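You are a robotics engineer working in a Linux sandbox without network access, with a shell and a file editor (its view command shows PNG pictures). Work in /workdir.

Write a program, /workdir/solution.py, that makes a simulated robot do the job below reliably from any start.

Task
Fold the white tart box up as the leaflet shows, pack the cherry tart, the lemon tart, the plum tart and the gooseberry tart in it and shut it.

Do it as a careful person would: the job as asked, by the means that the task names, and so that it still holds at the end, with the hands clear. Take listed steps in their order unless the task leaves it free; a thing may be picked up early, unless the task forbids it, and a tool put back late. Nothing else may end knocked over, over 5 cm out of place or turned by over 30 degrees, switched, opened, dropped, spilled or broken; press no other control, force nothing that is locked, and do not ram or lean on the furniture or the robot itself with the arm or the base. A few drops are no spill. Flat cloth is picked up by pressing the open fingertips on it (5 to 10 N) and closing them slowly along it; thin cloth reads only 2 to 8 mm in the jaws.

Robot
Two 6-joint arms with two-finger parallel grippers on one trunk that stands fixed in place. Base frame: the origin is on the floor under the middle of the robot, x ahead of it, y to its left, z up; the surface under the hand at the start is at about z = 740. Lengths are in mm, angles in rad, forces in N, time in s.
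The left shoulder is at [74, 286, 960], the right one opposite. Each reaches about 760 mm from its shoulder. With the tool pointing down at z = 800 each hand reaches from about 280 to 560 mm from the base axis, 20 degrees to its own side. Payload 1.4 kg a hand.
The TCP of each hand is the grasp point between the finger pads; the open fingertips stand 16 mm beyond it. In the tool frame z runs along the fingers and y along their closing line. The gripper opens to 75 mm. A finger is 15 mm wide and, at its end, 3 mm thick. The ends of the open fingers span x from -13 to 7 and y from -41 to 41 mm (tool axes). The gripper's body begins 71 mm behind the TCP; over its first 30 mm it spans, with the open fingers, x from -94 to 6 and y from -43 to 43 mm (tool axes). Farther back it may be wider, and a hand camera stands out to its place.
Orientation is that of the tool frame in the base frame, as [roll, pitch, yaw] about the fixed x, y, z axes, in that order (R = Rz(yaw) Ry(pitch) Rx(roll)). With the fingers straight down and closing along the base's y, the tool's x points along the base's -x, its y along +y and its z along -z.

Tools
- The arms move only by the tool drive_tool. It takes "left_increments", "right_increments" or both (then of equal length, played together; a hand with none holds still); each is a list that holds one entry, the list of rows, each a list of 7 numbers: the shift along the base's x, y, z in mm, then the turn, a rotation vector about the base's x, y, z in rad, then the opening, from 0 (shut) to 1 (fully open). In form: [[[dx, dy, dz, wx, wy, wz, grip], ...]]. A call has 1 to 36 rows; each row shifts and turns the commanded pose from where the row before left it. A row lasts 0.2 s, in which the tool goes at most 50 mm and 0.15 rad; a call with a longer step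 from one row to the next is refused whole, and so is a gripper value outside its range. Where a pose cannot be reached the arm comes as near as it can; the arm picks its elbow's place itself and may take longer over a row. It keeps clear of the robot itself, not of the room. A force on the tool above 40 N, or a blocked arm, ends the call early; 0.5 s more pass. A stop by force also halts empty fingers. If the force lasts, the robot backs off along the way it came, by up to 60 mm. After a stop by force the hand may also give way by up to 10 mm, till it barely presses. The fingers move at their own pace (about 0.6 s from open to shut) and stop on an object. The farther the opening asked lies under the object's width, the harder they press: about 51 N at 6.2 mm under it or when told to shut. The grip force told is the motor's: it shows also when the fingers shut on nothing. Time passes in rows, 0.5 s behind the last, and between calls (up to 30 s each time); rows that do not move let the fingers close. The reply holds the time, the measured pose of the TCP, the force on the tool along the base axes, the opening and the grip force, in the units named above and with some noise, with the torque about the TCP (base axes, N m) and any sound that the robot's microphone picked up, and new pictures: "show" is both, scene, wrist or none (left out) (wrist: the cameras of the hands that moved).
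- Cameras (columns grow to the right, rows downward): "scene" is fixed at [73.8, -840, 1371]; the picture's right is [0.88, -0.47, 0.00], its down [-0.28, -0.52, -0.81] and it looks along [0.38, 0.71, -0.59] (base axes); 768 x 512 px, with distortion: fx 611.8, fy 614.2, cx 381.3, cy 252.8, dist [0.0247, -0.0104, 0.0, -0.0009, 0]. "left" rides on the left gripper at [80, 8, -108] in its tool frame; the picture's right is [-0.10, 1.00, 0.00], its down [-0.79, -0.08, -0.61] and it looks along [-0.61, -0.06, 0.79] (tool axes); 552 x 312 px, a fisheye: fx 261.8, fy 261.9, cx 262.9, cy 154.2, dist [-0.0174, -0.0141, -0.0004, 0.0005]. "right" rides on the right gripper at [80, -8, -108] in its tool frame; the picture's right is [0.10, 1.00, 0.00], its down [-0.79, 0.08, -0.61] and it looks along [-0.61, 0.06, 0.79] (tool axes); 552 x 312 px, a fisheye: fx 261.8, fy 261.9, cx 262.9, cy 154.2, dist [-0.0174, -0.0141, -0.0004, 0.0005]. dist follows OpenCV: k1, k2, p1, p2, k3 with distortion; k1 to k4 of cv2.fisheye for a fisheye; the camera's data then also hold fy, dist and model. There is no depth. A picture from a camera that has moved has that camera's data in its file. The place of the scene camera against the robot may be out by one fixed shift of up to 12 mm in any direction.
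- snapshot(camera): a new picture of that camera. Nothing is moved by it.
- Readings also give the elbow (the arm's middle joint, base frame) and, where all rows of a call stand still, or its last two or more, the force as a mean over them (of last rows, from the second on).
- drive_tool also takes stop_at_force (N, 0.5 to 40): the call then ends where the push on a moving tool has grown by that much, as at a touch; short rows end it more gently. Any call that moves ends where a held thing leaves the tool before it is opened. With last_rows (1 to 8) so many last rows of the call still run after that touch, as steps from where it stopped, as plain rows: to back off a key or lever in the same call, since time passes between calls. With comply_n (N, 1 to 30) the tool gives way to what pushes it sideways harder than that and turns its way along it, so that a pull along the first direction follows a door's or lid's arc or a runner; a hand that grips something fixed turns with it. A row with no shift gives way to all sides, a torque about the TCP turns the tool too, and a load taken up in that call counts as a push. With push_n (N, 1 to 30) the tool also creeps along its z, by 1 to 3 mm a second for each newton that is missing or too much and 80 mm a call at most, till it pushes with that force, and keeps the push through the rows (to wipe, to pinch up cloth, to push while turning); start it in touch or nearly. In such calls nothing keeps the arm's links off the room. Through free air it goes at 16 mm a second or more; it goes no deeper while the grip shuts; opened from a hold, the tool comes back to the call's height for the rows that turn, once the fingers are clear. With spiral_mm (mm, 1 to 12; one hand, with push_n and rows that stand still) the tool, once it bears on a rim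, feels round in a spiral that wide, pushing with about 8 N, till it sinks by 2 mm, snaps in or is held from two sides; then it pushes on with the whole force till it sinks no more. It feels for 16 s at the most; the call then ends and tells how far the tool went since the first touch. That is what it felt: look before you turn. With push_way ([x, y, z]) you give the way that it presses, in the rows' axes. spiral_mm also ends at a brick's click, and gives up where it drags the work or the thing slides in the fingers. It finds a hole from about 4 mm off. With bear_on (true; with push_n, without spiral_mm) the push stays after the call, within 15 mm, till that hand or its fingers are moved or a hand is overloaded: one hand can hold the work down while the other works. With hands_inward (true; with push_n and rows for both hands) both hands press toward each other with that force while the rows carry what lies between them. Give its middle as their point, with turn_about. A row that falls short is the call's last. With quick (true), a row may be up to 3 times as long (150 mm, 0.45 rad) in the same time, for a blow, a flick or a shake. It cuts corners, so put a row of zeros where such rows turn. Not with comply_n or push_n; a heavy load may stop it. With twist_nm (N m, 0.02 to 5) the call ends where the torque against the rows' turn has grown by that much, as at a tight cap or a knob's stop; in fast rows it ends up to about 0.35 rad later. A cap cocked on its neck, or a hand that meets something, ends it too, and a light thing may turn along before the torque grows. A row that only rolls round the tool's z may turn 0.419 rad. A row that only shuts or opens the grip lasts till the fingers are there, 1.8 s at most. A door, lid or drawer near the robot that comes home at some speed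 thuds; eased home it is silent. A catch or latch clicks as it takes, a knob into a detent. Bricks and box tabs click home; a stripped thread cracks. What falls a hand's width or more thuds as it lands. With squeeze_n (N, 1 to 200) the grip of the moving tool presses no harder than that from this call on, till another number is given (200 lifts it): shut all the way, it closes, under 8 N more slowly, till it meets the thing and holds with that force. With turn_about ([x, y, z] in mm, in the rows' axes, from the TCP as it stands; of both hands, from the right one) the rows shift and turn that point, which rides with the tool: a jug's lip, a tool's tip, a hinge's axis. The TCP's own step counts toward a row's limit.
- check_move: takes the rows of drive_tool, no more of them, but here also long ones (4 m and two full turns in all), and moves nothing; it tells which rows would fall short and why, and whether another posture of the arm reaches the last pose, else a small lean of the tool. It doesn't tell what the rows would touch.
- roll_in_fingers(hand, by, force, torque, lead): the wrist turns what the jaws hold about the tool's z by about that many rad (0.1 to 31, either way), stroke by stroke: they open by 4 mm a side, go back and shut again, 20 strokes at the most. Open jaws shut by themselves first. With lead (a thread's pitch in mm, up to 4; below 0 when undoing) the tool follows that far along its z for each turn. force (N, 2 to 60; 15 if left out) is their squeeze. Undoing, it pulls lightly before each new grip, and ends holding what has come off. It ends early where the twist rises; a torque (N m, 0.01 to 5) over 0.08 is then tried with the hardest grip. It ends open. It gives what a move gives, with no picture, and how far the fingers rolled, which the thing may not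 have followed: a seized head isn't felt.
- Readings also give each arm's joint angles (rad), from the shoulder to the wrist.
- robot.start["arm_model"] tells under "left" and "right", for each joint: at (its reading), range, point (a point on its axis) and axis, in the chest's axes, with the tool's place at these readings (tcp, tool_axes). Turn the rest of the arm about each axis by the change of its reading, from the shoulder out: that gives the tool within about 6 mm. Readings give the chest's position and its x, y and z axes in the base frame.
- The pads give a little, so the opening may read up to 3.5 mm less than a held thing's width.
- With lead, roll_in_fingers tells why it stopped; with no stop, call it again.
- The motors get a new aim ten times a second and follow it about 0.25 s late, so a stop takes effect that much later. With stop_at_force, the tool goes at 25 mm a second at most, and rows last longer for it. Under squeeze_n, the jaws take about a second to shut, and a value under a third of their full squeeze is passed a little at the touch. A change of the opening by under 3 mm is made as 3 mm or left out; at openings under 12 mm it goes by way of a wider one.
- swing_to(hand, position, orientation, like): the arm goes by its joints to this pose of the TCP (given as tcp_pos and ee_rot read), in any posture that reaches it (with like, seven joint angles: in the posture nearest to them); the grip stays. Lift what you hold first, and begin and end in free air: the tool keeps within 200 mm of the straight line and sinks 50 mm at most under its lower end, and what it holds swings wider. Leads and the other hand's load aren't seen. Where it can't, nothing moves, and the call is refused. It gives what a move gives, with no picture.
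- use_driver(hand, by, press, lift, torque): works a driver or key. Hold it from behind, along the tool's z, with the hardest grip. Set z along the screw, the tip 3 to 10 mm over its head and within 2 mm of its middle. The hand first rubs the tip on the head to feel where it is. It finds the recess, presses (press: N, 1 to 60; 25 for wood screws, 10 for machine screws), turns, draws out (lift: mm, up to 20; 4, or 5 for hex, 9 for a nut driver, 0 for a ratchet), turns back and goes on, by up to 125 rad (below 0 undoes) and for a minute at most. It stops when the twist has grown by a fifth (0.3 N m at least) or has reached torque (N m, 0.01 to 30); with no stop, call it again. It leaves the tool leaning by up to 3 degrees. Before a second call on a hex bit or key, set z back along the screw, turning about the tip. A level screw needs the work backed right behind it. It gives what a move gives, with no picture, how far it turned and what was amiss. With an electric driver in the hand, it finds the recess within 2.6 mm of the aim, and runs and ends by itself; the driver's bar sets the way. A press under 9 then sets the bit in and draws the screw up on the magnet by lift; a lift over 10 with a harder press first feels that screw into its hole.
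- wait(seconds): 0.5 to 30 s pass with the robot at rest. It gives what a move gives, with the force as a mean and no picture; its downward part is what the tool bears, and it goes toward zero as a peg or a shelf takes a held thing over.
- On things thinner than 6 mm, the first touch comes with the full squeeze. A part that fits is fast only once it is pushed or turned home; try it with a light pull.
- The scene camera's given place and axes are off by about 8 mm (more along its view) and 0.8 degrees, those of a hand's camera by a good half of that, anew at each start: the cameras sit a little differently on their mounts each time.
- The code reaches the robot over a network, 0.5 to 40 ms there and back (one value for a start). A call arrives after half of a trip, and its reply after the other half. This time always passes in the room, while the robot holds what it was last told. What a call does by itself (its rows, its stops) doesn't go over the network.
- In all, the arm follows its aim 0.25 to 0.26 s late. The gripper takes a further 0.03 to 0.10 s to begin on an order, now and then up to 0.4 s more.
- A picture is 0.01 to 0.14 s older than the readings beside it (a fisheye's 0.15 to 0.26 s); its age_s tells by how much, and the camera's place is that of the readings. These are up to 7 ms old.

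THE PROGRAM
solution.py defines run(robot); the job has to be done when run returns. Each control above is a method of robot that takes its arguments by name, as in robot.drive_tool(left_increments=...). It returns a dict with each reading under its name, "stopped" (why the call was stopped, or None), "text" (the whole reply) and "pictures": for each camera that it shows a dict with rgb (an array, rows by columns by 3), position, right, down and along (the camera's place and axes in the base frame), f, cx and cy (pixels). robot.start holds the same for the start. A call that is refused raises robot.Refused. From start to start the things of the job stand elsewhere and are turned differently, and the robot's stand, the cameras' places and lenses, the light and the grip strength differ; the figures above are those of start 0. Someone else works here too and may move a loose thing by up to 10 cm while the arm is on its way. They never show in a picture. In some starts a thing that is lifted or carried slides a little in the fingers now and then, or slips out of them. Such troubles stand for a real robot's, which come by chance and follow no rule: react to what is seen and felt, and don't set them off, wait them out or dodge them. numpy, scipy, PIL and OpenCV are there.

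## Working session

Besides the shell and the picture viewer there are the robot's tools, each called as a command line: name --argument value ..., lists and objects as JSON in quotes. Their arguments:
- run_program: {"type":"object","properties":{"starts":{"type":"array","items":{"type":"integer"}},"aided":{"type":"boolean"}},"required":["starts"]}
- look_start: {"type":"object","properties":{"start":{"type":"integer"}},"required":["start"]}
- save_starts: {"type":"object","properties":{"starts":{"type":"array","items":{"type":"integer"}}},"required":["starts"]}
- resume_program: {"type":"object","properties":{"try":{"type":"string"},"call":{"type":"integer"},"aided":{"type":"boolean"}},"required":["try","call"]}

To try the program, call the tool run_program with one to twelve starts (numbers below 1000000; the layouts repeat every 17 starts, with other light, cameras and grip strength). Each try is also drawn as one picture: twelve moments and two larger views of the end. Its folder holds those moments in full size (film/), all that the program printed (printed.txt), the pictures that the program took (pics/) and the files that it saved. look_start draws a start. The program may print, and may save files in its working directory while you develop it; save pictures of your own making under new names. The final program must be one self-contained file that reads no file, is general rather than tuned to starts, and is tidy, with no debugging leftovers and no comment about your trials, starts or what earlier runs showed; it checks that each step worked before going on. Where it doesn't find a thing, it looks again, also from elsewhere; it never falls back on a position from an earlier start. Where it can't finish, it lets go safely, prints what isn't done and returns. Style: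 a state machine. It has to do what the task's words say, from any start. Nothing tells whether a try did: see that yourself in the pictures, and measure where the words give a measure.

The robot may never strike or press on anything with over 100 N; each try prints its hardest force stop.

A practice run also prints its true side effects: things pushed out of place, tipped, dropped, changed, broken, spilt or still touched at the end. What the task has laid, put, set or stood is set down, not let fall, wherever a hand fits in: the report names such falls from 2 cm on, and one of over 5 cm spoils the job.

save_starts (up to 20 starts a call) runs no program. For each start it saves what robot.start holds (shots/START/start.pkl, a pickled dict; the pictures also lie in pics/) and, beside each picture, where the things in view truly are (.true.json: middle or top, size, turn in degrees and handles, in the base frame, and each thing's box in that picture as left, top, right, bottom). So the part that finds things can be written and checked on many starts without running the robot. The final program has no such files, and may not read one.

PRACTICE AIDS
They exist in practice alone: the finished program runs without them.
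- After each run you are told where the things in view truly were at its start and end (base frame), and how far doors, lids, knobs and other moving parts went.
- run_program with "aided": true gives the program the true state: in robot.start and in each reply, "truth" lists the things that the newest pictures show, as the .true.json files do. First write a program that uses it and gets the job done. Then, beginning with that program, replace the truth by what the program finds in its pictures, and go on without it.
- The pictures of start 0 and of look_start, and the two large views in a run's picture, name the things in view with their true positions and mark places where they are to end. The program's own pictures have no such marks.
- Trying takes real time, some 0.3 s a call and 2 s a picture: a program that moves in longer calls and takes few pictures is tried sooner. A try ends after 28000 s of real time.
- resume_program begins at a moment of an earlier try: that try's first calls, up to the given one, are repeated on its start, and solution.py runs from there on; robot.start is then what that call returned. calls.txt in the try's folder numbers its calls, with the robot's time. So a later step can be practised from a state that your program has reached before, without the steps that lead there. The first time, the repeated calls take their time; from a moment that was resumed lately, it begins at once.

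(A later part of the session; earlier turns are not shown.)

```bash
cd /workdir/w; cat src/f_steps.py
```

```text
# ---------------------------------------------------------------- the steps

DRAG_SHARE = 0.6
TOUCH = 2.3
LOCKED = {'front': (90, 2), 'rim': (81, 2), 'inner': (99, 2), 'near side': (89, 2), 'far side': (89, 2),
          'near front ear': (90, 2), 'far front ear': (90, 2)}
SPRUNG = [{'front': (front, 6), 'rim': (rim, 3), 'inner': (inner, 6)}
          for front in (18, 34, 52) for rim, inner in ((3, 33), (5, 58), (36, 72))]
TUCKED = {'back': (87, 2), 'lid': (85, 4), 'flap': (93, 3)}
OPEN_LIDS = [{'back': (back, 7), 'lid': (lid, 7), 'flap': (flap, 8)}
             for back in (28, 44, 60, 75) for lid in (14, 30, 46, 62) for flap in (50, 78)]


class Folder(Worker):
    """The steps of the job. Each makes one attempt, and tells whether the step is seen to be done."""

    def __init__(self, robot):
        super().__init__(robot)
        self.goal = None
        self.bite, self.bitten, self.topped_up = None, Counter(), Counter()
        self.presses = self.lid_presses = 0
        self.tucked = False
        self.grasp_pitch, self.shifts = 0, Counter()

    def find_things(self):
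        box = self.box
        self.survey(200, 44)
        for hand, v in (('right', -150), ('left', 20)):
            self.park(other(hand))
            for yaw, height in ((25, 110), (-15, 60)):
                way = Way(box.at(-30, v, height), box.R @ ori(yaw * self.arms[hand].side, 10), OPEN)
                self.go({hand: self.above(hand, way, height)})
                box.see_carton(hand, self.view(hand))
        self.find_tarts(chart=True)
        nearest = np.clip(self.table.edge + 92, 369, 416)
        self.goal = min((vec(nearest + x, y, TABLE) for x in range(0, 34, 11) for y in range(-25, 36, 15)), key=self.drawback)
        return True

    def needs_drag(self, goal):
        """The blank is still flat, and lies too far off for a side to be raised."""
        origin = self.box.origin
        return (not handles(self.box) and np.linalg.norm((goal - origin)[:2]) > 45
                and (origin[0] > 495 or self.cramped or self.bitten.total() > 8))

    def sweep(self, goal):
        """The carton's edges on its way to a place, where it stands square to the robot. A drag does not turn it."""
        box, unturned = self.box, DRAG_SHARE * self.needs_drag(goal)
        return np.array([box.moved(k * (goal - box.origin), -np.interp(k, (unturned, 1), (0, box.yaw))).marks()
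                         for k in np.linspace(0, 1, 12)])

    def in_the_way(self, goal):
        sweep = self.sweep(goal)
        away = lambda foot: np.linalg.norm(sweep - foot, axis=2).min(1) - TART_RADIUS
        return [name for name, foot in self.table.tarts.items()
                if not self.in_carton(foot) and (away(foot)[-1] < 30 or away(foot)[2:].min() < 8)]

    def drawback(self, goal):
        """What speaks against working at a place: the arms' reach, the leaflet and the tarts."""
        return (abs(goal[0] - 380) / 15 + max(0, goal[0] - 402) / 5 + abs(goal[1] - 5) / 30 + len(self.in_the_way(goal))
                + max(0, 50 - self.table.from_leaflet(self.sweep(goal)[-1]).min()) / 8)

    def misplaced(self):
        if not handles(self.box):
            return self.needs_drag(self.goal)
        off = np.linalg.norm((self.goal - self.box.origin)[:2]) + 2.5 * abs(self.box.yaw)
        return off > (8 if self.cramped else 42) or bool(self.cramped and self.in_the_way(self.goal))

    def grip_card(self, plan, ways, **pace):
        """Shuts the jaws on a panel. If there is none between them, the folds that it hangs on are in doubt."""
        hand, box = plan.hand, self.box
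        self.settle({hand: plan.near})
        self.follow({hand: ways}, squeeze_n=CARD_SQUEEZE, **pace)
        if plan.panel and not 1 < self.arms[hand].opening < 8:
            self.follow({hand: [plan.near] * 3 + [plan.hover]}, step=12)
            for fold in FOLDS:
                if fold.index in PANELS[plan.panel].chain and not (self.locked() and fold.name in LOCKED):
                    box.expect(fold.name, box[fold.name], 10, (max(box[fold.name] - 45, 0), 105))
            raise Upset

    def lead(self, plan, seconds):
        """Takes a panel in the jaws, leads it on, and holds it there till its crease has set."""
        self.grip_card(plan, plan.take)
        self.follow({plan.hand: plan.work}, step=10)
        self.robot.wait(seconds=seconds)
        self.release(plan)

    def move_carton(self):
        """Sets aside a tart that is in the way or, once none is, slides the carton to its place."""
        for name in self.in_the_way(self.goal)[:1]:
            return self.move_tart(name, self.asides)
        return self.carry_carton() if handles(self.box) else self.drag_blank()

    def drag_blank(self):
        box = self.box
        shift = DRAG_SHARE * (self.goal - box.origin) * (1, 1, 0)
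        plan = self.choose(drags(box, shift))
        hand = plan.hand
        self.park(other(hand))
        self.go({hand: plan.hover._replace(opening=OPEN)})
        self.look(hand)
        plan = Drag(box, shift, *plan.variant)
        self.grip_card(plan, plan.take, step=6)
        self.push_along(hand, plan.work, 11)
        box.origin = box.origin + shift - self.arms[hand].shortfall(plan.work[-1])[0] * (1, 1, 0)
        self.release(plan)
        box.loosen(shift=10, yaw=4)
        self.cramped = False
        self.look(hand)

    def carry_carton(self):
        box = self.box
        plan = self.choose(carries(box, self.goal))
        hand = plan.hand
        self.park(other(hand))
        self.go({hand: plan.hover})
        self.look(hand)
        plan = Carry(box, self.goal, *plan.variant)
        self.follow({hand: [plan.hover, blend(plan.near, plan.hover, 0.6)]})
        self.grip_card(plan, plan.take)
        self.follow({hand: plan.work}, step=10, twist=0.04)
        self.settle({hand: plan.work[-1]})
        self.release(plan, 15)
        box.origin, box.R = self.goal + (box.origin[2] - TABLE) * Z, turn(Z, -box.yaw) @ box.R
        box.loosen(shift=8, yaw=4, folds=1)
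        self.cramped = False
        self.look(hand)

    def crease(self, names, wanted):
        """Bites a panel over, unless it already stands up by itself.

        A bite that gains nothing gives way to another, and a panel that stays just short is let be in the end.
        """
        box, plan = self.box, self.bite
        plan = Bite(box, plan.name, *plan.variant) if plan and plan.name in names else None
        fresh = lambda plan: self.bitten[plan.attempt] < 3 or self.cramped
        if not plan or self.room(plan) < 12 or not fresh(plan):
            plan = self.choose(filter(fresh, group) for group in bites(box, [plan.name] if plan else names))
        self.bite, name, hand = plan, plan.name, plan.hand
        self.park(other(hand))
        self.go({hand: plan.hover})
        self.look(hand)
        start = reach_and_bend(box, name)[1]
        if start > wanted - 2 * self.topped_up[name, wanted]:
            return True
        plan = Bite(box, name, *plan.variant)
        if self.room(plan) < 0 or not fresh(plan):
            return False
        self.bitten[plan.attempt] += 1
        self.topped_up[name, wanted] += start > wanted - 8
        self.follow({hand: [plan.hover]})
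        self.settle({hand: plan.near})
        bent = self.follow({hand: plan.land}, step=8) and self.follow({hand: plan.work}, step=8, squeeze_n=plan.squeeze)
        if bent and (plan.reached > 120 or name == 'rim'):
            self.robot.wait(seconds=25)
        if not (bent and self.follow({hand: plan.leave}, step=10, squeeze_n=200)):
            self.back_off({hand: plan.leave[-1]})
        box.loosen(shift=5, yaw=2, folds=0.5)
        rest = max(start, rest_angle(plan.reached))
        if name == 'rim':
            box.expect('rim', 0.1 * rest, 3)
            box.expect('inner', 0.9 * rest, 8, (-3, 0.9 * rest + 18))
        else:
            box.expect(name, rest, 10, (max(start - 27, 0), rest + 18))
        return False

    def raise_side(self, name):
        return self.box[name] > 78 and not self.box.ranges or self.crease([name], 78)

    @contextlib.contextmanager
    def team_up(self, helpers, groups):
        """One hand presses the carton down, and the other comes to where its work begins."""
        box, (hold, plan) = self.box, self.choose_pair(helpers, groups)
        self.park(plan.hand)
        self.go({hold.hand: hold.hover})
        self.look(hold.hand)
        hold, stood = type(hold)(box, *hold.variant), {name: box[name] for name in hold.touched}
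        self.follow({hold.hand: [hold.hover, blend(hold.near, hold.hover, 0.55)]})
        self.grip_card(hold, hold.take, step=6, twist=0.05)
        for name in stood:
            box.expect(name, 90, 2)
        try:
            self.go({plan.hand: plan.hover})
            yield hold, plan
        finally:
            self.release(hold, 15)
            box.loosen(shift=3, yaw=1.5, folds=1)
            for name, angle in stood.items():
                box.expect(name, angle, 3)

    def fold_ear(self, name):
        box = self.box
        if box[name] > 80 and not box.ranges:
            return True
        places = {'left': (40, 112, 170), 'right': (-40, -120, -230)}
        with self.team_up(lambda hand: holds(box, hand, places[hand]), ear_twists(box, name)) as (_, plan):
            hand = plan.hand
            self.look(hand)
            plan = EarTwist(box, name, *plan.variant)
            self.follow({hand: [plan.hover, plan.near._replace(at=plan.near.at + 30 * Z)]})
            self.lead(plan, 20)
        box.expect(name, 85, 10, (0, 110))
        self.look(hand)
        self.topped_up[name] += 1
        return box[name] > 83 - 3 * self.topped_up[name]

    def lift(self, wall, places):
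        """Raises a wall by a panel that hangs on it."""
        box = self.box
        with self.team_up(lambda hand: holds(box, hand, places, 15), lifts(box, wall)) as (_, plan):
            hand = plan.hand
            self.look(hand)
            plan = Lift(box, wall, *plan.variant)
            self.follow({hand: [plan.hover, blend(plan.near, plan.hover, 0.55)]})
            self.lead(plan, 15)
        return plan

    def raise_front(self):
        box = self.box
        if box['front'] < 20:
            rest, inner = self.lift('front', (-30, -50)).rest, box['inner']
            box.guesses = [{'front': (front, 4), 'rim': (box['rim'], 2), 'inner': (bent, 6)} for front, bent in (
                (rest, min(inner, 0.4 * inner + 32)), (rest / 2, inner), (box['front'], inner))]
            self.view_front()
        return box['front'] >= 20

    def view_front(self):
        """Looks at the front wall from outside and above, where its three folds can be told apart."""
        box = self.box
        self.park('right')
        self.go({'left': self.above('left', Way(box.at(-50, 185, 0), box.R @ turn(X, -42) @ ori(0, -5), OPEN), 100)})
        self.look('left')

    def crease_back(self):
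        box = self.box
        if box['back'] < 10:
            plan = self.lift('back', (20, 35))
            wing = plan.panel
            box.expect('back', plan.rest, 8, (0, 48))
            box.expect(wing, box[wing], 8, (box[wing] - 24, box[wing] + 9))
            self.look(plan.hand)
        return box['back'] >= 10

    def lock_front(self):
        """The side that leans out more is held upright, which gives the front wall a firm stop."""
        box = self.box
        if self.locked():
            return True
        sides = [name for name in SIDES if box[name] < min(box[side] for side in SIDES) + 1.5]
        with self.team_up(lambda hand: braces(box, sides, hand), wall_rolls(box)) as (brace, plan):
            hand = plan.hand
            self.look(hand)
            plan = WallRoll(box, *plan.variant)
            if not (self.roll_wall(plan) and self.follow({brace.hand: [brace.ease]}) and self.press_tabs(plan)):
                self.open_up(hand)
                self.back_off({hand: plan.leave[-1]})
        if self.clicks > 1:
            box.guesses = [LOCKED]
            self.look(hand)
        else:
            box.guesses = [LOCKED] + SPRUNG
            self.view_front()
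        return self.locked()

    def locked(self):
        """The front wall stands by itself, and its tabs have clicked or will go no deeper."""
        return self.box['front'] > 80 and (self.clicks > 1 or self.presses > 2)

    def roll_wall(self, plan):
        """Rolls the inner wall down and pinches it, again and again until the hand has sunk right over the wall."""
        hand = plan.hand
        if plan.stand:
            self.clicks = self.presses = 0
        self.follow({hand: [plan.hover._replace(opening=45)] * 2})
        self.settle({hand: plan.near})
        going = self.push_along(hand, plan.stand, 12, squeeze_n=CARD_SQUEEZE)
        for first in (0, 1, 1, 1):
            going = going and self.push_along(hand, plan.roll[first:], 18) and self.insist({hand: plan.pinch}, step=8)
            if self.arms[hand].shortfall(plan.pinch[0])[0][2] > -9:
                break
        return going

    def press_tabs(self, plan):
        """Presses on the rim while the jaws ease their hold on the walls, until both tabs have clicked."""
        hand = plan.hand
        self.presses += 1
        going = self.insist({hand: plan.tilt}, step=8, twist=0.06)
        for way in plan.press:
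            if going and self.clicks < 2:
                going = self.insist({hand: [way] * 5})
        return going and self.insist({hand: plan.tilt[:1]}) and self.insist({hand: plan.leave}, step=12, squeeze_n=200)

    def raise_lid(self):
        box = self.box
        if box['back'] > 34:
            return True
        leaning = lambda hand: [hold for hold in holds(box, hand, (45,), 15) if abs(hold.variant[4]) > 20]
        with self.team_up(leaning, lid_pushes(box, False)) as (_, plan):
            plan = LidPush(box, False, *plan.variant)
            self.follow({plan.hand: [plan.hover, plan.near] + plan.work + [plan.home]}, step=12)
            self.robot.wait(seconds=25)
            self.release(plan, 15)
        box.guesses = [{'back': (back, 7), 'lid': (15, 8)} for back in (44, 54, 32, 18)]
        self.park(plan.hand)
        self.view_inside()
        return box['back'] > 34

    def view_inside(self):
        self.park('right')
        self.go({'left': self.above('left', Way(self.box.at(10, 30, 0), self.box.R @ ori(-60, 0), OPEN), 135)})
        self.count_packed('left', self.look('left'))

    def asides(self, name, arm, pitch):
        """Ways to set a tart down on bare table, off the carton's path and apart from the other tarts."""
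        foot, spots = self.table.tarts[name], self.table.free_spots(50)[::7]
        others = [at for key, at in self.table.tarts.items() if key != name] + [arm.root]
        spots = spots[(cdist(spots, self.sweep(self.goal)[:, ::4].reshape(-1, 3)).min(1) > TART_RADIUS + 55)
                      & (cdist(spots, others).min(1) > 105)]
        reach, easy = np.linalg.norm((spots - arm.root)[:, :2], axis=1), np.interp(pitch, (-28, 0, 60), (270, 400, 490))
        cost = np.linalg.norm(spots - foot, axis=1) + 2 * np.maximum(np.abs(reach - easy) - 50, 0)
        return [plan for spot in spots[np.argsort(cost)[:30:6]] for plan in grasps(spot, name, arm, pitch, OPEN, (0,))]

    def slots(self, name, arm, pitch):
        """Ways to set a tart down in a slot that no other tart is in."""
        others = [foot for key, foot in self.table.feet().items() if key != name] + [arm.root]
        feet = [foot for foot in map(self.box.at, SLOTS) if cdist([foot], others).min() > 2 * TART_RADIUS + 1]
        return [plan for foot in feet for plan in boxed_grasps(self.box, foot, name, arm, pitch)]

    def tart_moves(self, name, places):
        """Pairs of a grasp and a way to set the tart down, with the hand as upright as its reach allows.

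        A very slanted hand only brings a tart to a better place, and counts for less the oftener that was done.
        """
        foot = self.table.tarts[name]
        across = lambda arm: (self.box.origin - foot)[1] * arm.side
        arms = sorted((arm for arm in self.arms.values() if across(arm) < 120), key=across)
        for arm, pitch in itertools.product(arms, (5, 18, -12, 30, 40, 50, 58, -28)):
            takes = self.ranked(boxed_grasps(self.box, foot, name, arm, pitch) if self.in_carton(foot)
                                else grasps(foot, name, arm, pitch, OPEN))
            upright = -20 < pitch < 45
            puts = self.ranked((places if upright else self.asides)(name, arm, pitch)) if takes else []
            most = 40 if upright else max(1, 11 - 5 * self.shifts[name])
            yield [(min(takes[0][0], room, most), (takes[0][1], put)) for room, put in puts[:1]]

    def move_tart(self, name, places):
        take, put = self.accept(self.tart_moves(name, places), 14)
        if self.pick_up(take):
            self.set_down(put)

    def pick_up(self, take):
        """Lifts a tart, unless it turns out to stand elsewhere or higher than it was thought to.

        Fingertips that touch the table would stick and then shut with a jerk, so such a grasp is given up.
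        """
        name, hand, arm, tarts = take.tart, take.hand, self.arms[take.hand], self.table.tarts
        self.park(other(hand))
        self.go({hand: take.hover})
        if self.spot_tart(hand, name) > 25:
            return None
        take = type(take)(tarts[name], *take.variant)
        self.settle({hand: take.near})
        if take.variant[3] < 35 and self.spot_tart(hand, name) > 12:
            return None
        take = type(take)(tarts[name], *take.variant)
        self.follow({hand: [take.near]})
        self.settle({hand: take.down})
        if arm.borne < TOUCH:
            self.clasp(arm)
        if arm.borne >= TOUCH:
            tarts[name] = take.foot + np.clip(2.5 - arm.shortfall(take.down)[0][2], 2.5, 7) * Z
            self.follow({hand: [arm.here()._replace(opening=take.down.opening)] * 4 + [take.near]})
            return None
        arm.holding, self.grasp_pitch = name, take.variant[3]
        del tarts[name]
        self.check_grip(arm)
        self.follow({hand: [blend(take.down, take.near, 0.7)]}, step=12)
        return take

    def clasp(self, arm):
        """Shuts the jaws gently till they rest, and keeps that width: going after a tart that slides would crush it."""
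        for rows in (12, 4, 4, 4, 4):
            before = arm.opening
            self.follow({arm.name: [arm.here()._replace(opening=0)] * rows}, squeeze_n=TART_SQUEEZE)
            if before - arm.opening < 0.5:
                break
        arm.span = max(0, arm.opening - 0.4)

    def let_down(self, hand, way):
        """Eases the held tart onto what is under it, and opens the jaws."""
        arm = self.arms[hand]
        self.check_grip(arm)
        self.settle({hand: way._replace(at=way.at + 6 * Z)})
        self.follow({hand: [way] * 3}, step=3)
        if np.linalg.norm(arm.shortfall(way)[0]) > 12:
            raise Upset
        arm.holding = None
        self.follow({hand: [way] * 4})

    def check_grip(self, arm):
        """Upsets the step if the jaws, asked several times, feel no tart between them."""
        for _ in range(5):
            if 36 < arm.opening < 56 and arm.grip > 0.7:
                return
            self.follow({arm.name: [arm.here()] * 5})
        self.dropped[arm.holding], arm.holding = arm.tcp * (1, 1, 0) + TABLE * Z, None
        self.follow({arm.name: [arm.here()._replace(opening=OPEN)] * 4})
        raise Upset

    def set_down(self, put):
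        box, name, hand, arm = self.box, put.tart, put.hand, self.arms[put.hand]
        boxed, spot = self.in_carton(put.foot), (put.foot - box.origin) @ box.R
        self.park(other(hand))
        self.check_grip(arm)
        goals = [put.near, put.hover] if boxed else [put.near]
        self.carry(hand, goals)
        self.check_grip(arm)
        self.go({hand: goals[-1]})
        view = self.look(hand) if boxed else self.view(hand)
        put = Grasp(box.at(spot) if boxed else put.foot, *put.variant, self.grip_point(hand, view))
        self.follow({hand: [put.hover if boxed else put.near]})
        self.settle({hand: put.near})
        self.let_down(hand, put.down)
        self.follow({hand: [put.near, put.hover]}, step=15)
        self.table.tarts[name] = put.foot
        if boxed:
            self.view_inside()
        else:
            self.shifts[name] += 1
            self.spot_tart(hand, name)

    def grip_point(self, hand, view):
        """Where the middle of the held tart's top is in the tool's frame."""
        arm = self.arms[hand]
        tcp, R = arm.forward(arm.true_joints())[:2]
        foot, score = self.table.match(hand, view, arm.holding, tcp + R @ GRIP - TART_HEIGHT * Z, 24)
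        slid = (foot + TART_HEIGHT * Z - tcp) @ R - GRIP
        return GRIP + unit(slid) * max(0, np.linalg.norm(slid) - 4) * (score > 0.5)

    def flip_places(self, name, arm, pitch):
        """Ways to set a tart down where the hand has room to lean both ways."""
        spots = self.table.free_spots(50)[::19]
        spots = spots[np.argsort(np.linalg.norm(spots - vec(370, 440 * arm.side, TABLE), axis=1))[:8]]
        return [plan for spot in spots for plan in grasps(spot, name, arm, pitch, OPEN, (0,))]

    def turn_over(self, name):
        """Sets a tart that lies face down on its base again, after taking it to where there is room for that."""
        free = self.table.free_spots(38)
        options = self.ranked(plan for plan in flips(self.table.tarts[name], name)
                              if cdist([plan.landing], free).min() < 2 * CELL)
        if not options or options[0][0] < 10 - 5 * self.topped_up[name]:
            self.topped_up[name] += 1
            return self.move_tart(name, self.flip_places)
        plan = self.pick_up(options[0][1])
        if plan:
            self.follow({plan.hand: plan.tip}, twist=0.08)
            self.let_down(plan.hand, plan.on_edge)
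            self.follow({plan.hand: [plan.on_edge] * 5 + [plan.leave]}, step=15)

    def pack(self):
        """Sees to one more tart: first one that stands askew in the carton, then the farthest, last one face down."""
        tarts, upturned = self.table.tarts, self.table.upturned
        reach = lambda foot: min(np.linalg.norm(foot - arm.root) for arm in self.arms.values())
        name = max(tarts, key=lambda name: (name not in upturned, self.in_carton(tarts[name]), reach(tarts[name])),
                   default=None)
        if name in upturned:
            self.turn_over(name)
        elif name:
            self.move_tart(name, self.slots)
        return len(self.table.packed) == len(FILLINGS)

    def lid_down(self):
        return self.box['back'] + self.box['lid'] > 160

    def shut(self):
        """Sees from behind how the lid stands; tucks it in if it is open, and else presses it home."""
        box = self.box
        box.guesses = [{}] + [TUCKED] * self.tucked + OPEN_LIDS
        self.park('left')
        self.go({'right': self.lookout('right', *box.at(20, -250, 0)[:2], -10, 0)})
        self.look('right')
        self.park('right')
        return self.press_lid() if self.lid_down() else self.tuck_lid()

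    def tuck_lid(self):
        box = self.box
        stop, push = self.choose_pair(lambda hand: stops(box, hand), lid_pushes(box, True))
        tuck = self.choose(tucks(box))
        self.go({stop.hand: stop.hover})
        self.look(stop.hand)
        stop, push, tuck = Stop(box, *stop.variant), LidPush(box, True, *push.variant), Tuck(box, *tuck.variant)
        self.follow({stop.hand: [stop.hover, stop.near]})
        self.settle({stop.hand: stop.press})
        self.go({push.hand: push.hover})
        going = (self.follow({push.hand: [push.near] + push.work[:4]}, step=12)
                 and self.push_along(push.hand, push.work[4:] + [push.home], 7))
        self.release(stop, 20)
        if going:
            self.swing({tuck.hand: tuck.hover._replace(at=tuck.hover.at + 50 * box.R @ Y)})
            self.follow({tuck.hand: [tuck.hover]})
            self.settle({tuck.hand: tuck.near})
            backing = lambda way: push.home._replace(force=box.R @ Y * max(0, -way.force @ box.R @ Y - 1))
            all(self.follow({tuck.hand: [way], push.hand: [backing(way)]}, step=6) for way in tuck.work)
        self.release(push, 15)
        if going:
            self.release(tuck)
        self.follow({h: [self.above(h, arm.here(), 230)] for h, arm in self.arms.items()})
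        box.loosen(shift=6, yaw=2, folds=1)
        self.tucked, self.lid_presses = True, 0

    def press_lid(self):
        """Presses the lid till it is seen to lie level; a tart that shows means that it is not down after all."""
        box = self.box
        self.go({'left': self.above('left', Way(box.at(-65, 65, 0), box.R @ ori(0, 0), OPEN), 150)})
        box.guesses = [{'back': (88, 1.5), 'lid': (lid, 3), 'flap': (180 - lid, 3)} for lid in (84, 89, 94)]
        view = self.look('left')
        if any(self.table.match('left', view, name, box.at(0, 0, CARD), 75)[1] > 0.4 for name in FILLINGS):
            self.tucked = False
            box.expect('lid', 15, 20)
            return False
        if self.lid_presses and box['back'] + box['lid'] > 179 - 2 * self.lid_presses and box.fit > SURE_FIT:
            return True
        plan = self.choose(lid_presses(box))
        self.follow({plan.hand: [plan.hover, plan.near]})
        self.push_along(plan.hand, plan.work, 12)
        self.robot.wait(seconds=25)
        self.release(plan)
        box.loosen(shift=2, yaw=1)
        self.lid_presses += 1


# ---------------------------------------------------------------- the state machine

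# The main line of states: what each is to do, the step with its arguments, and how often it may be tried.
STATES = [('find the things', Folder.find_things, (), 2),
          ('raise a side', Folder.crease, (SIDES, 50), 30),
          *[('raise the ' + name, Folder.raise_side, (name,), 30) for name in SIDES],
          *[('fold in the ' + name, Folder.fold_ear, (name,), 6) for name in EARS],
          ('crease the inner wall', Folder.crease, (['rim'], 58), 30),
          ('raise the front wall', Folder.raise_front, (), 6),
          ('lock the front wall', Folder.lock_front, (), 6),
          *[('fold the ' + name, Folder.crease, ([name], 86), 30) for name in WINGS],
          ('fold the flap', Folder.crease, (['flap'], 45), 30),
          ('crease the back wall', Folder.crease_back, (), 6),
          ('raise the lid', Folder.raise_lid, (), 5),
          ('pack the tarts', Folder.pack, (), 36),
          ('shut the lid', Folder.shut, (), 14)]
DETOURS = {'find the carton again': 30, 'put the tart down': 8, 'find the tarts': 9, 'bring the carton within reach': 20}


class Job(Folder):
    """Goes through STATES in their order, by way of a detour whenever the carton or a tart is out of place."""

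    def __init__(self, robot):
        super().__init__(robot)
        self.stage = 0
        self.tries = Counter()

    def next_state(self):
        carrying = [arm for arm in self.arms.values() if arm.holding]
        if self.stage and not self.carton_seen:
            return 'find the carton again', Job.survey, (140, 28)
        if carrying:
            return 'put the tart down', Job.put_down, (carrying[0],)
        if self.stage and len(self.table.feet()) < len(FILLINGS):
            return 'find the tarts', Job.seek_tarts, ()
        if self.stage and not (self.box.ranges or self.lid_down()) and self.misplaced():
            return 'bring the carton within reach', Job.move_carton, ()
        return STATES[self.stage][:3]

    def seek_tarts(self):
        """Looks in the carton and then on the table. A tart that has fallen into the carton is to be set down anew."""
        table, known = self.table, set(self.table.feet())
        if self.box['back'] > 34:
            self.view_inside()
        for name in set(table.packed) - known:
            table.tarts[name] = self.box.at(table.packed.pop(name))
        if len(table.feet()) < len(FILLINGS):
            self.find_tarts()

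    def put_down(self, arm, anywhere=False):
        """Sets down a tart that is still in the hand: in the carton if that can be done, or else on the table."""
        pitch = self.grasp_pitch
        self.table.tarts[arm.holding] = arm.tcp * (1, 1, 0) + TABLE * Z
        anywhere |= self.box['back'] < 34 or arm.holding in self.table.upturned or self.tries['put the tart down'] > 3
        groups = [self.slots, self.asides][anywhere:]
        put = self.choose(places(arm.holding, arm, pitch) for places in groups)
        del self.table.tarts[arm.holding]
        self.set_down(put)

    def advance(self):
        name, step, arguments = self.next_state()
        self.tries[name] += 1
        if self.tries[name] > DETOURS.get(name, STATES[self.stage][3]):
            raise Trouble('could not ' + name)
        try:
            if step(self, *arguments) and name not in DETOURS:
                self.stage, self.cramped = self.stage + 1, False
        except Upset:
            self.withdraw()
        if self.carton_seen and step is not Job.survey:
            self.false_alarms = 0

    def work(self):
        try:
            while self.stage < len(STATES):
                self.advance()
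            print('The box is folded, packed and shut.')
        except (Trouble, self.robot.Refused) as trouble:
            print('Stopped: %s. Not done: %s.' % (trouble, ', '.join(state[0] for state in STATES[self.stage:])))
        self.withdraw()
        for hand, arm in self.arms.items():
            with contextlib.suppress(Upset):
                if arm.holding:
                    self.put_down(arm, anywhere=True)
            self.park(hand)


def run(robot):
    Job(robot).work()
```

```bash
cd /workdir/w; grep -v "head pan" ../runs/121_start231/log.txt | cut -c1-230 | sed -n '/ear/,$p' | head -70
```

```text
    room 21 near side(right,-30,180,5,38)
    #55 r q0.83 (471 -92 y20) d(-13 +5 +1.6)
#62 t96 raise a side
    room 24 near side(left,60,180,20,38)
    #69 l q0.80 (470 -92 y20) d(-17 +2 +1.8) NS=10/11
#77 t128 raise a side
    #79 l q0.82 (470 -92 y20) d(-15 +5 +2.1) NS=26/30
#88 t172 raise a side
    #90 l q0.82 (471 -91 y20) d(-14 +5 +1.8) NS=78/78
#90 t173 bring the carton within reach
    room 40 (near side,left,15,180,15)
    #94 l q0.83 (471 -91 y20) d(-17 +7 +1.6)
    #105 l q0.81 (412 -14 y-2) d(-20 +7 +1.7)
#105 t193 raise the far side
    room 16 far side(right,-60,180,5,38)
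    #112 r q0.74 (412 -14 y-2) d(-16 +10 +2.0)
#120 t227 raise the far side
    room 18 far side(right,-60,0,5,38)
    #124 r q0.76 (409 -14 y-2) d(-13 +11 +1.7) FS=10/11
#132 t252 raise the far side
    #134 r q0.75 (399 -14 y-2) d(-13 +11 +2.1) FS=30/29
#142 t296 raise the far side
    #144 r q0.75 (396 -13 y-2) d(-14 +11 +2.0) FS=79/77
#153 t338 raise the far side
    #155 r q0.75 (393 -12 y-2) d(-13 +10 +1.9)
#155 t339 raise the near side
    room 35 near side(left,60,180,20,38)
    #162 l q0.77 (393 -12 y-2) d(-14 +10 +2.1) FS=82/80
#171 t396 raise the near side
    #173 l q0.76 (394 -12 y-2) d(-12 +11 +2.0)
#173 t397 fold in the far back ear
    room 40 (left,170,0,5,0,12) far back ear(right,1,26,87,0)
    #177 l q0.81 (394 -12 y-2) d(-13 +13 +2.1)
    #187 r q0.67 (394 -12 y-2) d(-13 +13 +2.2)
    #198 r q0.85 (394 -12 y-2) d(-13 +11 +1.4) FBE=90/91
#198 t459 fold in the far front ear
    room 40 (right,-230,70,5,0,12) far front ear(left,-1,26,87,0)
    #205 r q0.75 (394 -12 y-2) d(-12 +10 +1.7)
    #214 l q0.64 (394 -12 y-2) d(-15 +10 +2.1)
    #225 l FAIL0.02 (193 -130 y80 tilt68) d(+186 +129 -79.9) FS=72/82! FFE=?/85
    #225 l FAIL0.06 (193 -130 y80 tilt68) d(+116 +89 -79.9) FS=72/82!
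    UPSET in look < fold_ear < advance
    #226 >>  heard: thud, thud, thud
#227 t528 find the carton again
    #232 l FAIL0.16 (96 -386 y-168 tilt178) d(+154 +245 +168.1)
    #232 r FAIL0.06 (96 -386 y-168 tilt178) d(+154 +245 +168.1)
    #237 l FAIL0.06 (96 -386 y-168 tilt178) d(+143 +525 +140.1)
    #237 r FAIL0.15 (96 -386 y-168 tilt178) d(+143 +525 +140.1)
    #242 l FAIL0.40 (96 -386 y-168 tilt178) d(+143 +505 +156.1)
    #242 r FAIL0.19 (96 -386 y-168 tilt178) d(+143 +505 +156.1)
END #254 t570 (96 -386 y-168 tilt178) d(+283 +385 +168.1) in=?/2 NS=?/81 FS=?/82 FFE=?/85 FBE=?/91
```

```bash
cd /workdir/w; cat src/e_job.py; cat x11.py
```

```text
# ---------------------------------------------------------------- planning and looking

def gap(a, b):
    """The least distance between the hulls of the two arms, each in several postures."""
    return (cdist(a.reshape(-1, 3), b.reshape(-1, 3))
            - np.tile(HULL_RADIUS, len(a))[:, None] - np.tile(HULL_RADIUS, len(b))).min()


def beyond(*parts):
    return np.linalg.norm(np.maximum(parts, 0), axis=0)


CARD_SQUEEZE, TART_SQUEEZE = 28, 3
TRAVEL_HEIGHTS, CARRY_HEIGHTS = (110, 165, 220, 275), (48, 85)
APPROACHES = ([[spot] for spot in ((0, 150), (90, 150), (-90, 150), (150, 30), (-150, 30), (175, -30))]
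              + [[(u, -250), (u, v)] for u in (150, 175, 200, 225, -150, -175) for v in (-90, -20)])
CARTON_LOOKOUTS = ((400, 190), (340, 230), (440, 170))
TABLE_LOOKOUTS = ((350, 200, -10, -20), (260, 300, 0, -20), (450, 380, 0, 20), (400, 230, -10, 0),
                  (350, 420, 15, -20), (480, 250, 0, 30), (380, 300, -25, 10))


class Worker(Rig):
    """Chooses among plans, travels between them, and looks for the carton and the tarts."""

    def __init__(self, robot):
        super().__init__(robot)
        self.carton_seen = False
        self.cramped = False
        self.false_alarms = 0
        self.rounds = 0
        self.dropped = {}

    def clearance(self, arm, hulls, touched=(), tart=None):
        """The least distance from an arm in these postures to its shoulder, the leaflet, the tarts and the carton."""
        x, y, z = np.moveaxis(hulls, -1, 0)
        gaps = [self.table.from_leaflet(hulls) + 15,
                beyond(np.hypot(x - arm.root[0], y - arm.root[1]) - 62, 860 - z) + 99 * (HULL_LINK > 0),
                z - TABLE + 99 * (HULL[:, 5] != 0) + 8]
        gaps += [beyond(np.hypot(x - foot[0], y - foot[1]) - TART_RADIUS, z - foot[2] - TART_HEIGHT) + 6
                 for name, foot in self.table.feet().items() if name != tart]
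        return min((np.array(gaps) - HULL_RADIUS).min(), self.box.gap(hulls, touched))

    def room(self, plan):
        """The least margin, roughly in mm, that a plan keeps to the arm's limits and to what is around."""
        arm, least, hulls, told = self.arms[plan.hand], 40, [], []
        for way in plan.ways():
            q, torque, room = arm.solve(way)
            pins = way.force[2] < -4 and way.at[2] < TABLE + 15
            least = min(least, room, self.table.from_edge(way.at) - 9 if pins else room)
            if least < 0:
                return least
            hulls.append(arm.hull(q, way.opening))
            told += [arm.hull(arm.told(q, torque), way.opening)] if torque.any() else []
        plan.hulls = np.array(hulls + told)
        trunk = beyond(plan.hulls[..., 0] - 170, np.abs(plan.hulls[..., 2] - 825) - 40) - HULL_RADIUS
        return min(least, trunk.min(), self.clearance(arm, np.array(hulls), plan.touched, getattr(plan, 'tart', None)))

    def ranked(self, plans):
        return sorted((x for x in ((self.room(p), p) for p in plans) if x[0] > 0), key=lambda x: -x[0])

    def accept(self, options, enough):
        """The best option of the first group that has one with room enough, or else the best of all."""
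        most, best = 0, None
        for group in options:
            most, best = max([(most, best)] + list(group), key=lambda x: x[0])
            if most > enough:
                break
        if not best:
            self.cramped = True
            raise Upset
        return best

    def choose(self, groups, enough=12):
        return self.accept((self.ranked(group) for group in groups), enough)

    def choose_pair(self, helpers, groups, enough=12):
        """Plans for a helping hand and a working hand that leave room for each other."""
        helping = functools.cache(lambda hand: self.ranked(helpers(hand)))
        return self.accept(([(min(room, spare, gap(helper.hulls, plan.hulls)), (helper, plan))
                             for room, plan in self.ranked(group)[:6] for spare, helper in helping(other(plan.hand))]
                            for group in groups), enough)

    def above(self, hand, way, height):
        """The way point lifted to a height, and drawn back as far as the arm needs for that."""
        way = way._replace(at=way.at + Z * max(0, TABLE + height - way.at[2]), force=np.zeros(3))
        inward = unit((self.arms[hand].root - way.at) * (1, 1, 0))
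        for back, lean in sorted(itertools.product(range(0, 130, 10), range(0, 41, 4)), key=lambda x: x[0] + 3 * x[1]):
            drawn = way._replace(at=way.at + back * inward, R=turn(np.cross(Z, inward), lean) @ way.R)
            if self.arms[hand].solve(drawn)[2] > 6:
                return drawn
        return way

    def passage(self, hand, start, goal):
        """The two ends of a swing that is high enough to clear the carton."""
        arm, options = self.arms[hand], []
        for height in TRAVEL_HEIGHTS:
            ends = [self.above(hand, way, height) for way in (start, goal)]
            hulls = [arm.hull(q, OPEN) for q in np.linspace(*(arm.solve(way)[0] for way in ends), 14)]
            options.append((self.box.gap(np.array(hulls), ()), ends))
            if options[-1][0] > 32:
                break
        return max(options, key=lambda x: x[0])[1]

    def go(self, goals):
        now = {h: self.arms[h].here(goals[h].point) for h in goals}
        if any(np.linalg.norm(now[h].at - g.at) > 45 or np.linalg.norm(rotvec(now[h].R @ g.R.T)) > 0.5
               for h, g in goals.items()):
            ends = {h: self.passage(h, now[h], g) for h, g in goals.items()}
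            self.follow({h: [ends[h][0]] for h in goals})
            self.swing({h: ends[h][1] for h in goals})
        laden = any(arm.holding for arm in self.arms.values())
        self.follow({h: [g, g] for h, g in goals.items()}, squeeze_n=TART_SQUEEZE if laden else 200)

    def routes(self, hand, goal, height):
        """Routes at this height: to a place on the table, or to the carton's side and only there up and over it."""
        start = self.arms[hand].here(goal.point)
        low = lambda way: self.above(hand, way._replace(at=way.at * (1, 1, 0)), height)
        if not self.in_carton(goal.at):
            yield Route(hand, [start, low(start), low(goal), goal])
        for spots, yaw in itertools.product(APPROACHES, range(-90, 121, 30)):
            vias = [low(start._replace(at=self.box.at(*spot, 0), R=turn(Z, yaw) @ start.R)) for spot in spots]
            for share in (0, 0.3):
                top = self.above(hand, blend(vias[-1], goal, share), min(goal.at[2] - TABLE, 118))
                yield Route(hand, [start, low(start), *vias, top, goal])

    def carry(self, hand, goals):
        """Takes a tart to the last of these goals, by the lowest and shortest route that keeps well off everything."""
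        feet = list(self.table.feet().values())
        things = np.vstack([self.box.marks()] + [foot + TART_HEIGHT * Z for foot in feet])
        width, half = TART_RADIUS * np.repeat((1, 2), (len(OWNER), len(feet))), TART_HEIGHT / 2
        heights, most, best = CARRY_HEIGHTS * (not self.in_carton(self.arms[hand].tcp)), 4, None
        for route in (route for height in heights for goal in goals
                      for route in sorted(self.routes(hand, goal, height), key=lambda route: route.length)):
            line = route.line()
            inland = self.table.from_edge(line)
            away = beyond(cdist(line[:, :2], things[:, :2]) - width, np.abs(line[:, 2:] - half - things[:, 2]) - half).min()
            if inland.min() > min(30, inland[0], inland[-1]) - 1 and 2 * away > most + 3:
                room = self.room(route)
                margin = room > 0 and min(2 * away, 15 + 3 * room, self.box.gap(route.hulls, ()))
                if margin > most + 3:
                    most, best = margin, route
            if most > 25:
                break
        if best:
            self.follow({hand: best.corners + goals[-1:]})

    def park(self, *hands):
        goals = {h: Way(vec(290, 400 * arm.side, 960), ori(0, 10), OPEN) for h, arm in self.arms.items()
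                 if h in hands and (arm.tcp[2] < 950 or arm.tcp[1] * arm.side < 350)}
        if goals:
            self.go(goals)

    def open_up(self, *hands):
        """Opens the jaws where they are, so that they take no card along."""
        self.follow({h: [self.arms[h].here()._replace(opening=max(AJAR, self.arms[h].asked))] * 4 for h in hands})

    def withdraw(self):
        """Lifts the hands off whatever they are at."""
        self.open_up(*HANDS)
        self.follow({h: [self.above(h, arm.here(), 110)] for h, arm in self.arms.items()})

    def release(self, plan, step=12):
        """Takes a hand off its work, whatever stops it on the way."""
        if not self.follow({plan.hand: plan.leave}, step=step):
            self.open_up(plan.hand)
            self.back_off({plan.hand: plan.leave[-1]})

    def back_off(self, goals):
        """Takes hands that were stopped into free air, and finds out where their commands stand."""
        self.swing(goals)
        self.settle(goals)

    def lookout(self, hand, x, y, yaw, pitch):
        arm = self.arms[hand]
        for height in (200, 250, 300):
            way = self.above(hand, Way(vec(x, y, TABLE), ori(yaw * arm.side, pitch), OPEN), height)
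            if self.box.gap(arm.hull(arm.solve(way)[0], OPEN)[None], ()) > 60:
                break
        return way

    def look(self, hand):
        """Finds the carton in a picture; upsets the step if it is not about where it was thought to be.

        The oftener it was missed and then found unmoved, the poorer a picture of it will do.
        """
        box, view = self.box, self.view(hand)
        before = copy.copy(box)
        if not box.see_carton(hand, view, GOOD_FIT - 0.2 * self.false_alarms):
            box.search({hand: view}, 70, 16)
            if not box.see_carton(hand, view, CLEAR_FIT):
                box.origin, box.R = before.origin, before.R
                self.carton_seen = False
        if not self.carton_seen or np.linalg.norm(box.origin - before.origin) > 30 or abs(box.yaw - before.yaw) > 10:
            raise Upset
        return view

    def survey(self, reach, twist):
        """Finds the carton anew, from high up and with every hand that is free."""
        box, arms = self.box, {h: arm for h, arm in self.arms.items() if not arm.holding}
        for x, y in CARTON_LOOKOUTS:
            self.go({h: self.lookout(h, x, box.at(0, -60, 0)[1] + y * arm.side, -10, 0) for h, arm in arms.items()})
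            views, before = {h: self.view(h) for h in arms}, copy.copy(box)
            box.search(views, reach, twist)
            self.carton_seen = any([box.see_carton(h, views[h]) for h in arms])
            if self.carton_seen:
                unmoved = np.linalg.norm(box.origin - before.origin) < 8 and abs(box.yaw - before.yaw) < 3
                self.false_alarms = unmoved * (self.false_alarms + 1)
                return self.park(*arms)
            box.origin, box.R = before.origin, before.R
        raise Trouble('the carton is not to be seen')

    def find_tarts(self, chart=False):
        """Looks over the table from more and more places, until all tarts that are not packed have been seen.

        One that has left the jaws may lie face down near there; a fair view of its filling counts for more than that.
        """
        table, best = self.table, {}
        wanted = [name for name in FILLINGS if name not in table.packed]
        aside, self.rounds = (0, 1, -1)[self.rounds % 3], self.rounds + 1
        table.upturned.clear()
        for count, (x, y, yaw, pitch) in enumerate(TABLE_LOOKOUTS):
            self.go({h: self.lookout(h, x, (y + 45 * abs(aside)) * a.side, yaw + 20 * aside, pitch)
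                     for h, a in self.arms.items()})
            for hand in HANDS:
                view = self.view(hand)
                if chart:
                    table.chart(hand, view)
                for name in wanted:
                    sightings = [(*table.match(hand, view, name, vec(480, 0, TABLE), 620), False)]
                    if name in self.dropped:
                        foot, score = table.match(hand, view, None, self.dropped[name], 220)
                        sightings.append((foot, 0.12 + 0.4 * score, True))
                    for foot, score, upturned in sightings:
                        if score > best.get(name, (0.4,))[0]:
                            best[name] = score, foot, upturned
            if count >= 3 * chart and len(best) == len(wanted) and min(seen[0] for seen in best.values()) > 0.65:
                break
        table.tarts = {name: foot for name, (_, foot, _) in best.items()}
        table.upturned = {name for name, (_, _, upturned) in best.items() if upturned}
        self.park(*HANDS)

    def spot_tart(self, hand, name):
        """Finds a tart near its known place in a new picture; gives how far it was from there."""
        table, view = self.table, self.view(hand)
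        before = table.tarts.pop(name)
        foot, score = table.match(hand, view, name, before, 130)
        shift = np.linalg.norm(foot - before)
        if score < (0.15 if shift < 25 else 0.7 if name in table.upturned else 0.4):
            raise Upset
        table.tarts[name] = foot
        if name in table.upturned:
            self.dropped[name] = foot
        return shift

    def in_carton(self, foot):
        return np.abs((foot - self.box.origin) @ self.box.R)[:2].max() < 75

    def count_packed(self, hand, view):
        """Notes which tarts stand in their slots, and where the others in the carton are.

        They may stand farther from their slots once no more room is needed for another.
        """
        box, table, spots = self.box, self.table, {}
        for name in FILLINGS:
            foot, score = table.match(hand, view, name, box.at(0, 0, CARD), 75)
            if score > 0.28 and self.in_carton(foot):
                table.packed.pop(name, None)
                table.tarts[name], spots[name] = foot, (foot - box.origin) @ box.R
        for name, spot in spots.items():
            if cdist([spot], SLOTS).min() < (12 if len(spots) == len(FILLINGS) else 9):
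                table.packed[name] = spot
                del table.tarts[name]
from harness import *
a=sys.argv[1:]; last=None
for n,name,k,r in calls(a[0].replace('s','_start')):
    if int(a[1])<=n<=int(a[2]) and 't' in r:
        T={t['name'].replace('white tart box','').strip() or 'box':t for t in r.get('truth') or []}; T={SH.get(k_,k_):t for k_,t in T.items()}
        b=T.get('box'); f=lambda v:','.join('%.0f'%x for x in v)
        hs=[h for h in HANDS if h+'_increments' in k]
        st=(b and '%s y%.0f%s'%(f(b['centre'][:2]),b['yaw']%360-180,' t%d'%b['tilt'] if b['tilt'] else ''),' '.join('%s=%.0f'%(AB[x],T[x]['now']) if x in AB else '%s%s'%(x[0],f(T[x]['centre'])) for x in [y.replace('_',' ') for y in a[3:]] if x in T))
        print(n,*['%s%d %s w%.0f F%s'%(h[0],len(k[h+'_increments'][0]),f(r[h+'_tcp_pos']),r[h+'_opening'],f(r[h+'_force'])) for h in hs] or [name],*(st if st!=last else ()),r.get('heard') or '',(r.get('stopped') or '')[11:60]); last=st
```

```bash
cd /workdir/w; export OMP_NUM_THREADS=1 OPENBLAS_NUM_THREADS=1; python x11.py 121s231 198 228 far_side far_front_ear far_back_ear | cut -c1-200; cat src/c_move.py; grep -n "class EarTwist" -A45 src/d_plan.py
```

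```text
199 l2 407,146,869 w0 F1,-1,-1 394,-10 y-2 FS=82 FFE=-0 FBE=90  
200 l18 320,398,979 w75 F0,-0,1  
201 l2 319,398,979 w75 F2,-0,0  
202 r1 438,-94,868 w74 F0,0,-1  
203 r15 385,-235,868 w0 F1,-0,1 394,-10 y-2 FS=82 FBE=90  
204 r3 384,-235,836 w0 F-0,1,-0  
206 r2 383,-238,806 w0 F1,-0,0  
207 r2 383,-237,769 w0 F0,-1,2  
208 r1 384,-239,768 w0 F-1,-0,1  
209 r1 385,-239,769 w0 F-2,-0,0  
210 r6 383,-236,758 w0 F1,0,16  
211 l1 319,398,979 w75 F0,0,0  
212 l23 494,94,857 w75 F-2,1,-0 394,-10 y-2 FS=82 FFE=-0  
213 l2 494,94,858 w75 F-2,0,-0  
215 l2 489,93,830 w36 F1,-0,-0  
216 l1 486,94,797 w36 F-0,-0,1  
217 l1 485,93,795 w36 F2,-0,-0  
218 l1 484,94,792 w36 F1,-0,0  
219 l1 482,94,793 w36 F-2,0,0  
220 l6 485,93,796 w2 F2,1,-1 393,-10 y-2 FS=82 FFE=0  
221 l28 456,19,794 w2 F-1,1,0 393,-10 y-2 FS=87 FFE=151 FBE=90  
222 wait  
223 l21 436,56,859 w75 F-1,1,-1 280,-28 y25 FS=72 FFE=90 FBE=90  
224 r11 384,-239,834 w0 F0,0,-1 197,-118 y75 t64 FS=72 FBE=90  
226 l4 437,56,860 w75 F-0,1,0 r4 388,-238,836 w30 F-1,-0,-1 96,-388 y-168 t178  thud, thud, thud 
227 l2 436,57,874 w75 F-0,0,0 r2 387,-238,865 w30 F0,0,-0  
228 l1 436,57,874 w75 F0,1,-1 r1 387,-238,865 w30 F-0,-0,-0  


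# ---------------------------------------------------------------- moving

def between(a, b, step, twist):
    """How many rows it takes from one way point to the next."""
    return max(1, int(np.ceil(max(
        np.linalg.norm(b.at - a.at) / step, np.linalg.norm(rotvec(b.R @ a.R.T)) / twist,
        np.linalg.norm(b.force - a.force) / 2.5))))


def blend(a, b, share):
    return Way(a.at + (b.at - a.at) * share, rot(rotvec(b.R @ a.R.T) * share) @ a.R, b.opening,
               a.force + (b.force - a.force) * share, b.point)


def by_point(way, point):
    """The same way point, told by another spot of the tool."""
    return way._replace(at=way.at + way.R @ (point - way.point), point=point)


class Rig:
    """The robot's two arms and cameras."""

    def __init__(self, robot):
        self.robot = robot
        self.arms = {h: Arm(h, robot.start) for h in HANDS}
        self.box = Tracker(self.arms, robot.start)
        self.table = Table(self.box)
        self.clicks = 0
        self.slipped = False

    def take(self, reply):
        for arm in self.arms.values():
            arm.read(reply)
        self.clicks += str(reply.get('heard')).count('click')
        return reply

    def drive(self, ways, **options):
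        """Drives one row to each way point; tells whether all were played."""
        rows = {h: [] for h in ways}
        for i in range(max(len(w) for w in ways.values())):
            steps = {h: self.arms[h].row(w[min(i, len(w) - 1)]) for h, w in ways.items()}
            parts = 1 + int(max(max(np.linalg.norm(s[:3]) / 49, np.linalg.norm(s[3:6]) / 0.148) for s in steps.values()))
            for h, step in steps.items():
                rows[h] += [np.r_[step[:6] / parts, step[6]].tolist()] * parts
        for first in range(0, len(rows[h]), 36):
            calls = {h + '_increments': [rows[h][first:first + 36]] for h in ways}
            reply = self.take(self.robot.drive_tool(**calls, show='none', **options))
            if reply['stopped'] or 'out of reach' in reply['text']:
                self.halt(ways, reply['stopped'])
                return False
        return True

    def halt(self, moving, reason):
        """A stop leaves both hands slack, so one that was pressing takes that up again."""
        pressing = {h: [arm.here()] for h, arm in self.arms.items() if reason and h not in moving and arm.force.any()}
        for h in HANDS if reason else moving:
            self.arms[h].let_go()
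        if pressing:
            self.follow(pressing)
        self.slipped = 'left the tool' in str(reason)

    def follow(self, paths, step=30.0, twist=0.11, **options):
        """Takes the hands along straight lines through their way points, in step with each other."""
        rows = {h: [] for h in paths}
        now = {h: self.arms[h].here() for h in paths}
        for i in range(max(len(p) for p in paths.values())):
            goals = {h: p[min(i, len(p) - 1)] for h, p in paths.items()}
            now = {h: by_point(now[h], goals[h].point) for h in paths}
            count = max(between(now[h], goals[h], step, twist) for h in paths)
            for h in paths:
                rows[h] += [blend(now[h], goals[h], (k + 1) / count) for k in range(count)]
            now = goals
        return self.drive(rows, **options)

    def insist(self, paths, **options):
        """Follows way points, and does so again if it was only the card slipping in the jaws that stopped it."""
        for _ in range(3):
            if self.follow(paths, **options):
                return True
            if not self.slipped:
                break
        return False

    def push_along(self, hand, ways, most, **options):
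        """Follows way points against a load, pushing harder, up to `most`, wherever the tool falls short."""
        extra = np.zeros(3)
        for way in ways:
            for _ in range(3):
                force = way.force + extra
                force *= min(1, most / (np.linalg.norm(force) + 1e-6))
                if not self.insist({hand: [way._replace(force=force)]}, step=8, **options):
                    return False
                miss, wanting = self.arms[hand].shortfall(way)
                extra = force - way.force + 0.7 * wanting * min(1, 5 / np.linalg.norm(wanting))
                if np.linalg.norm(miss) < 5:
                    break
        return True

    def swing(self, goals):
        """Takes the hands to their goals by even turns of the joints."""
        ends = {h: (self.arms[h].aim + self.arms[h].offset, self.arms[h].solve(g)[0]) for h, g in goals.items()}
        pace = vec(0.06, 0.06, 0.07, 0.09, 0.11, 0.11)
        count = 1 + int(max(np.linalg.norm((b - a) / pace) for a, b in ends.values()))
        return self.drive({h: [Way(*self.arms[h].forward(q)[:2], goals[h].opening, point=np.zeros(3))
                               for q in np.linspace(a, b, count + 1)[1:]] for h, (a, b) in ends.items()})

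    def view(self, hand):
        view = View(self.robot.snapshot(camera=hand)['pictures'][hand], self.box.screens(hand, self.table.in_slots().values()))
        self.box.forget_play(hand)
        self.box.see_fingers(hand, view)
        return view

    def settle(self, goals):
        """Brings hands that are in free air right to their way points."""
        self.follow({h: [goal] for h, goal in goals.items()})
        for _ in range(3):
            if max([self.arms[h].correct() for h in goals]) < 1.0:
                break
            self.drive({h: [goal] for h, goal in goals.items()})
219:class EarTwist:
220-    """The jaws take an ear by its upper edge and turn it about its crease."""
221-
222-    def __init__(self, box, name, hand, flip, lean, upright, ahead):
223-        self.name, self.hand, self.variant = name, hand, (hand, flip, lean, upright, ahead)
224-        ear = PANELS[name]
225-        side = FOLDS[ear.parent - 1]
226-        self.touched, self.panel = (name, side.name), name
227-        down = -cos(lean) * side.out - sin(lean) * ear.out
228-        axes = np.array([np.cross(flip * Z, down), flip * Z, down]).T
229-
230-        def way(angle, opening, lift=0.0, lead=0.0, stand=upright):
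231-            at = box.placed(name, 132 * side.out + ear.hinge * Y + 33 * ear.out, {name: angle, side.name: stand})[0]
232-            R = box.placed(name, ear.hinge, {name: angle + lead, side.name: stand})[1] @ axes
233-            return Way(at + lift * Z, R, opening, point=vec(-4, 0, 0))
234-
235-        first, stand = np.clip(box[name], 0, 90), box[side.name]
236-        self.hover, self.near = (way(first, OPEN, 60, ahead, stand), way(first, 36, 0, ahead, stand))
237-        self.take = [way(first + ahead / 2, 0, 0, ahead / 2, stand)] * 6
238-        self.work = [way(angle, 0) for angle in np.linspace(first + ahead + 8, 152, 14)]
239-        self.leave = [way(angle, 0) for angle in (135, 120, 105, 90)] + [way(88, 30)] * 3 + [way(88, 30, 40),
240-                                                                                        way(88, OPEN, 60)]
241-
242-    def ways(self):
243-        return [self.hover, self.near] + self.work[::-3] + self.leave[-1:]
244-
245-
246-def ear_twists(box, name):
247-    for ahead in (0, 18, 32):
248-        yield [EarTwist(box, name, *variant, ahead)
249-               for variant in itertools.product(HANDS, (1, -1), (0, 14, -14, 26), (78, 87))]
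250-
251-
252-class Lift:
253-    """The jaws take a panel that stands up, and by it raise the wall that it hangs on."""
254-
255-    def __init__(self, box, wall, name, hand, along, pitch, pivot, high):
256-        self.hand, self.variant = hand, (name, hand, along, pitch, pivot, high)
257-        self.touched, self.panel = [p.name for p in FOLDS if INDEX[wall] in p.chain], name
258-        panel, first, bent = PANELS[name], box[wall], box[name]
259-        least, weight = (42, 4.5) if wall == 'front' else (85, 1.8)
260-
261-        def way(raised, bent, opening, out=0.0, pull=0.0):
262-            spot = along * np.abs(panel.axis) + panel.hinge * np.abs(panel.out) + (panel.length - 20 + out) * panel.out
263-            at, R = box.placed(name, spot, {wall: raised, name: bent})
264-            normal = box.placed(wall, spot, {wall: raised})[1][:, 2]
```

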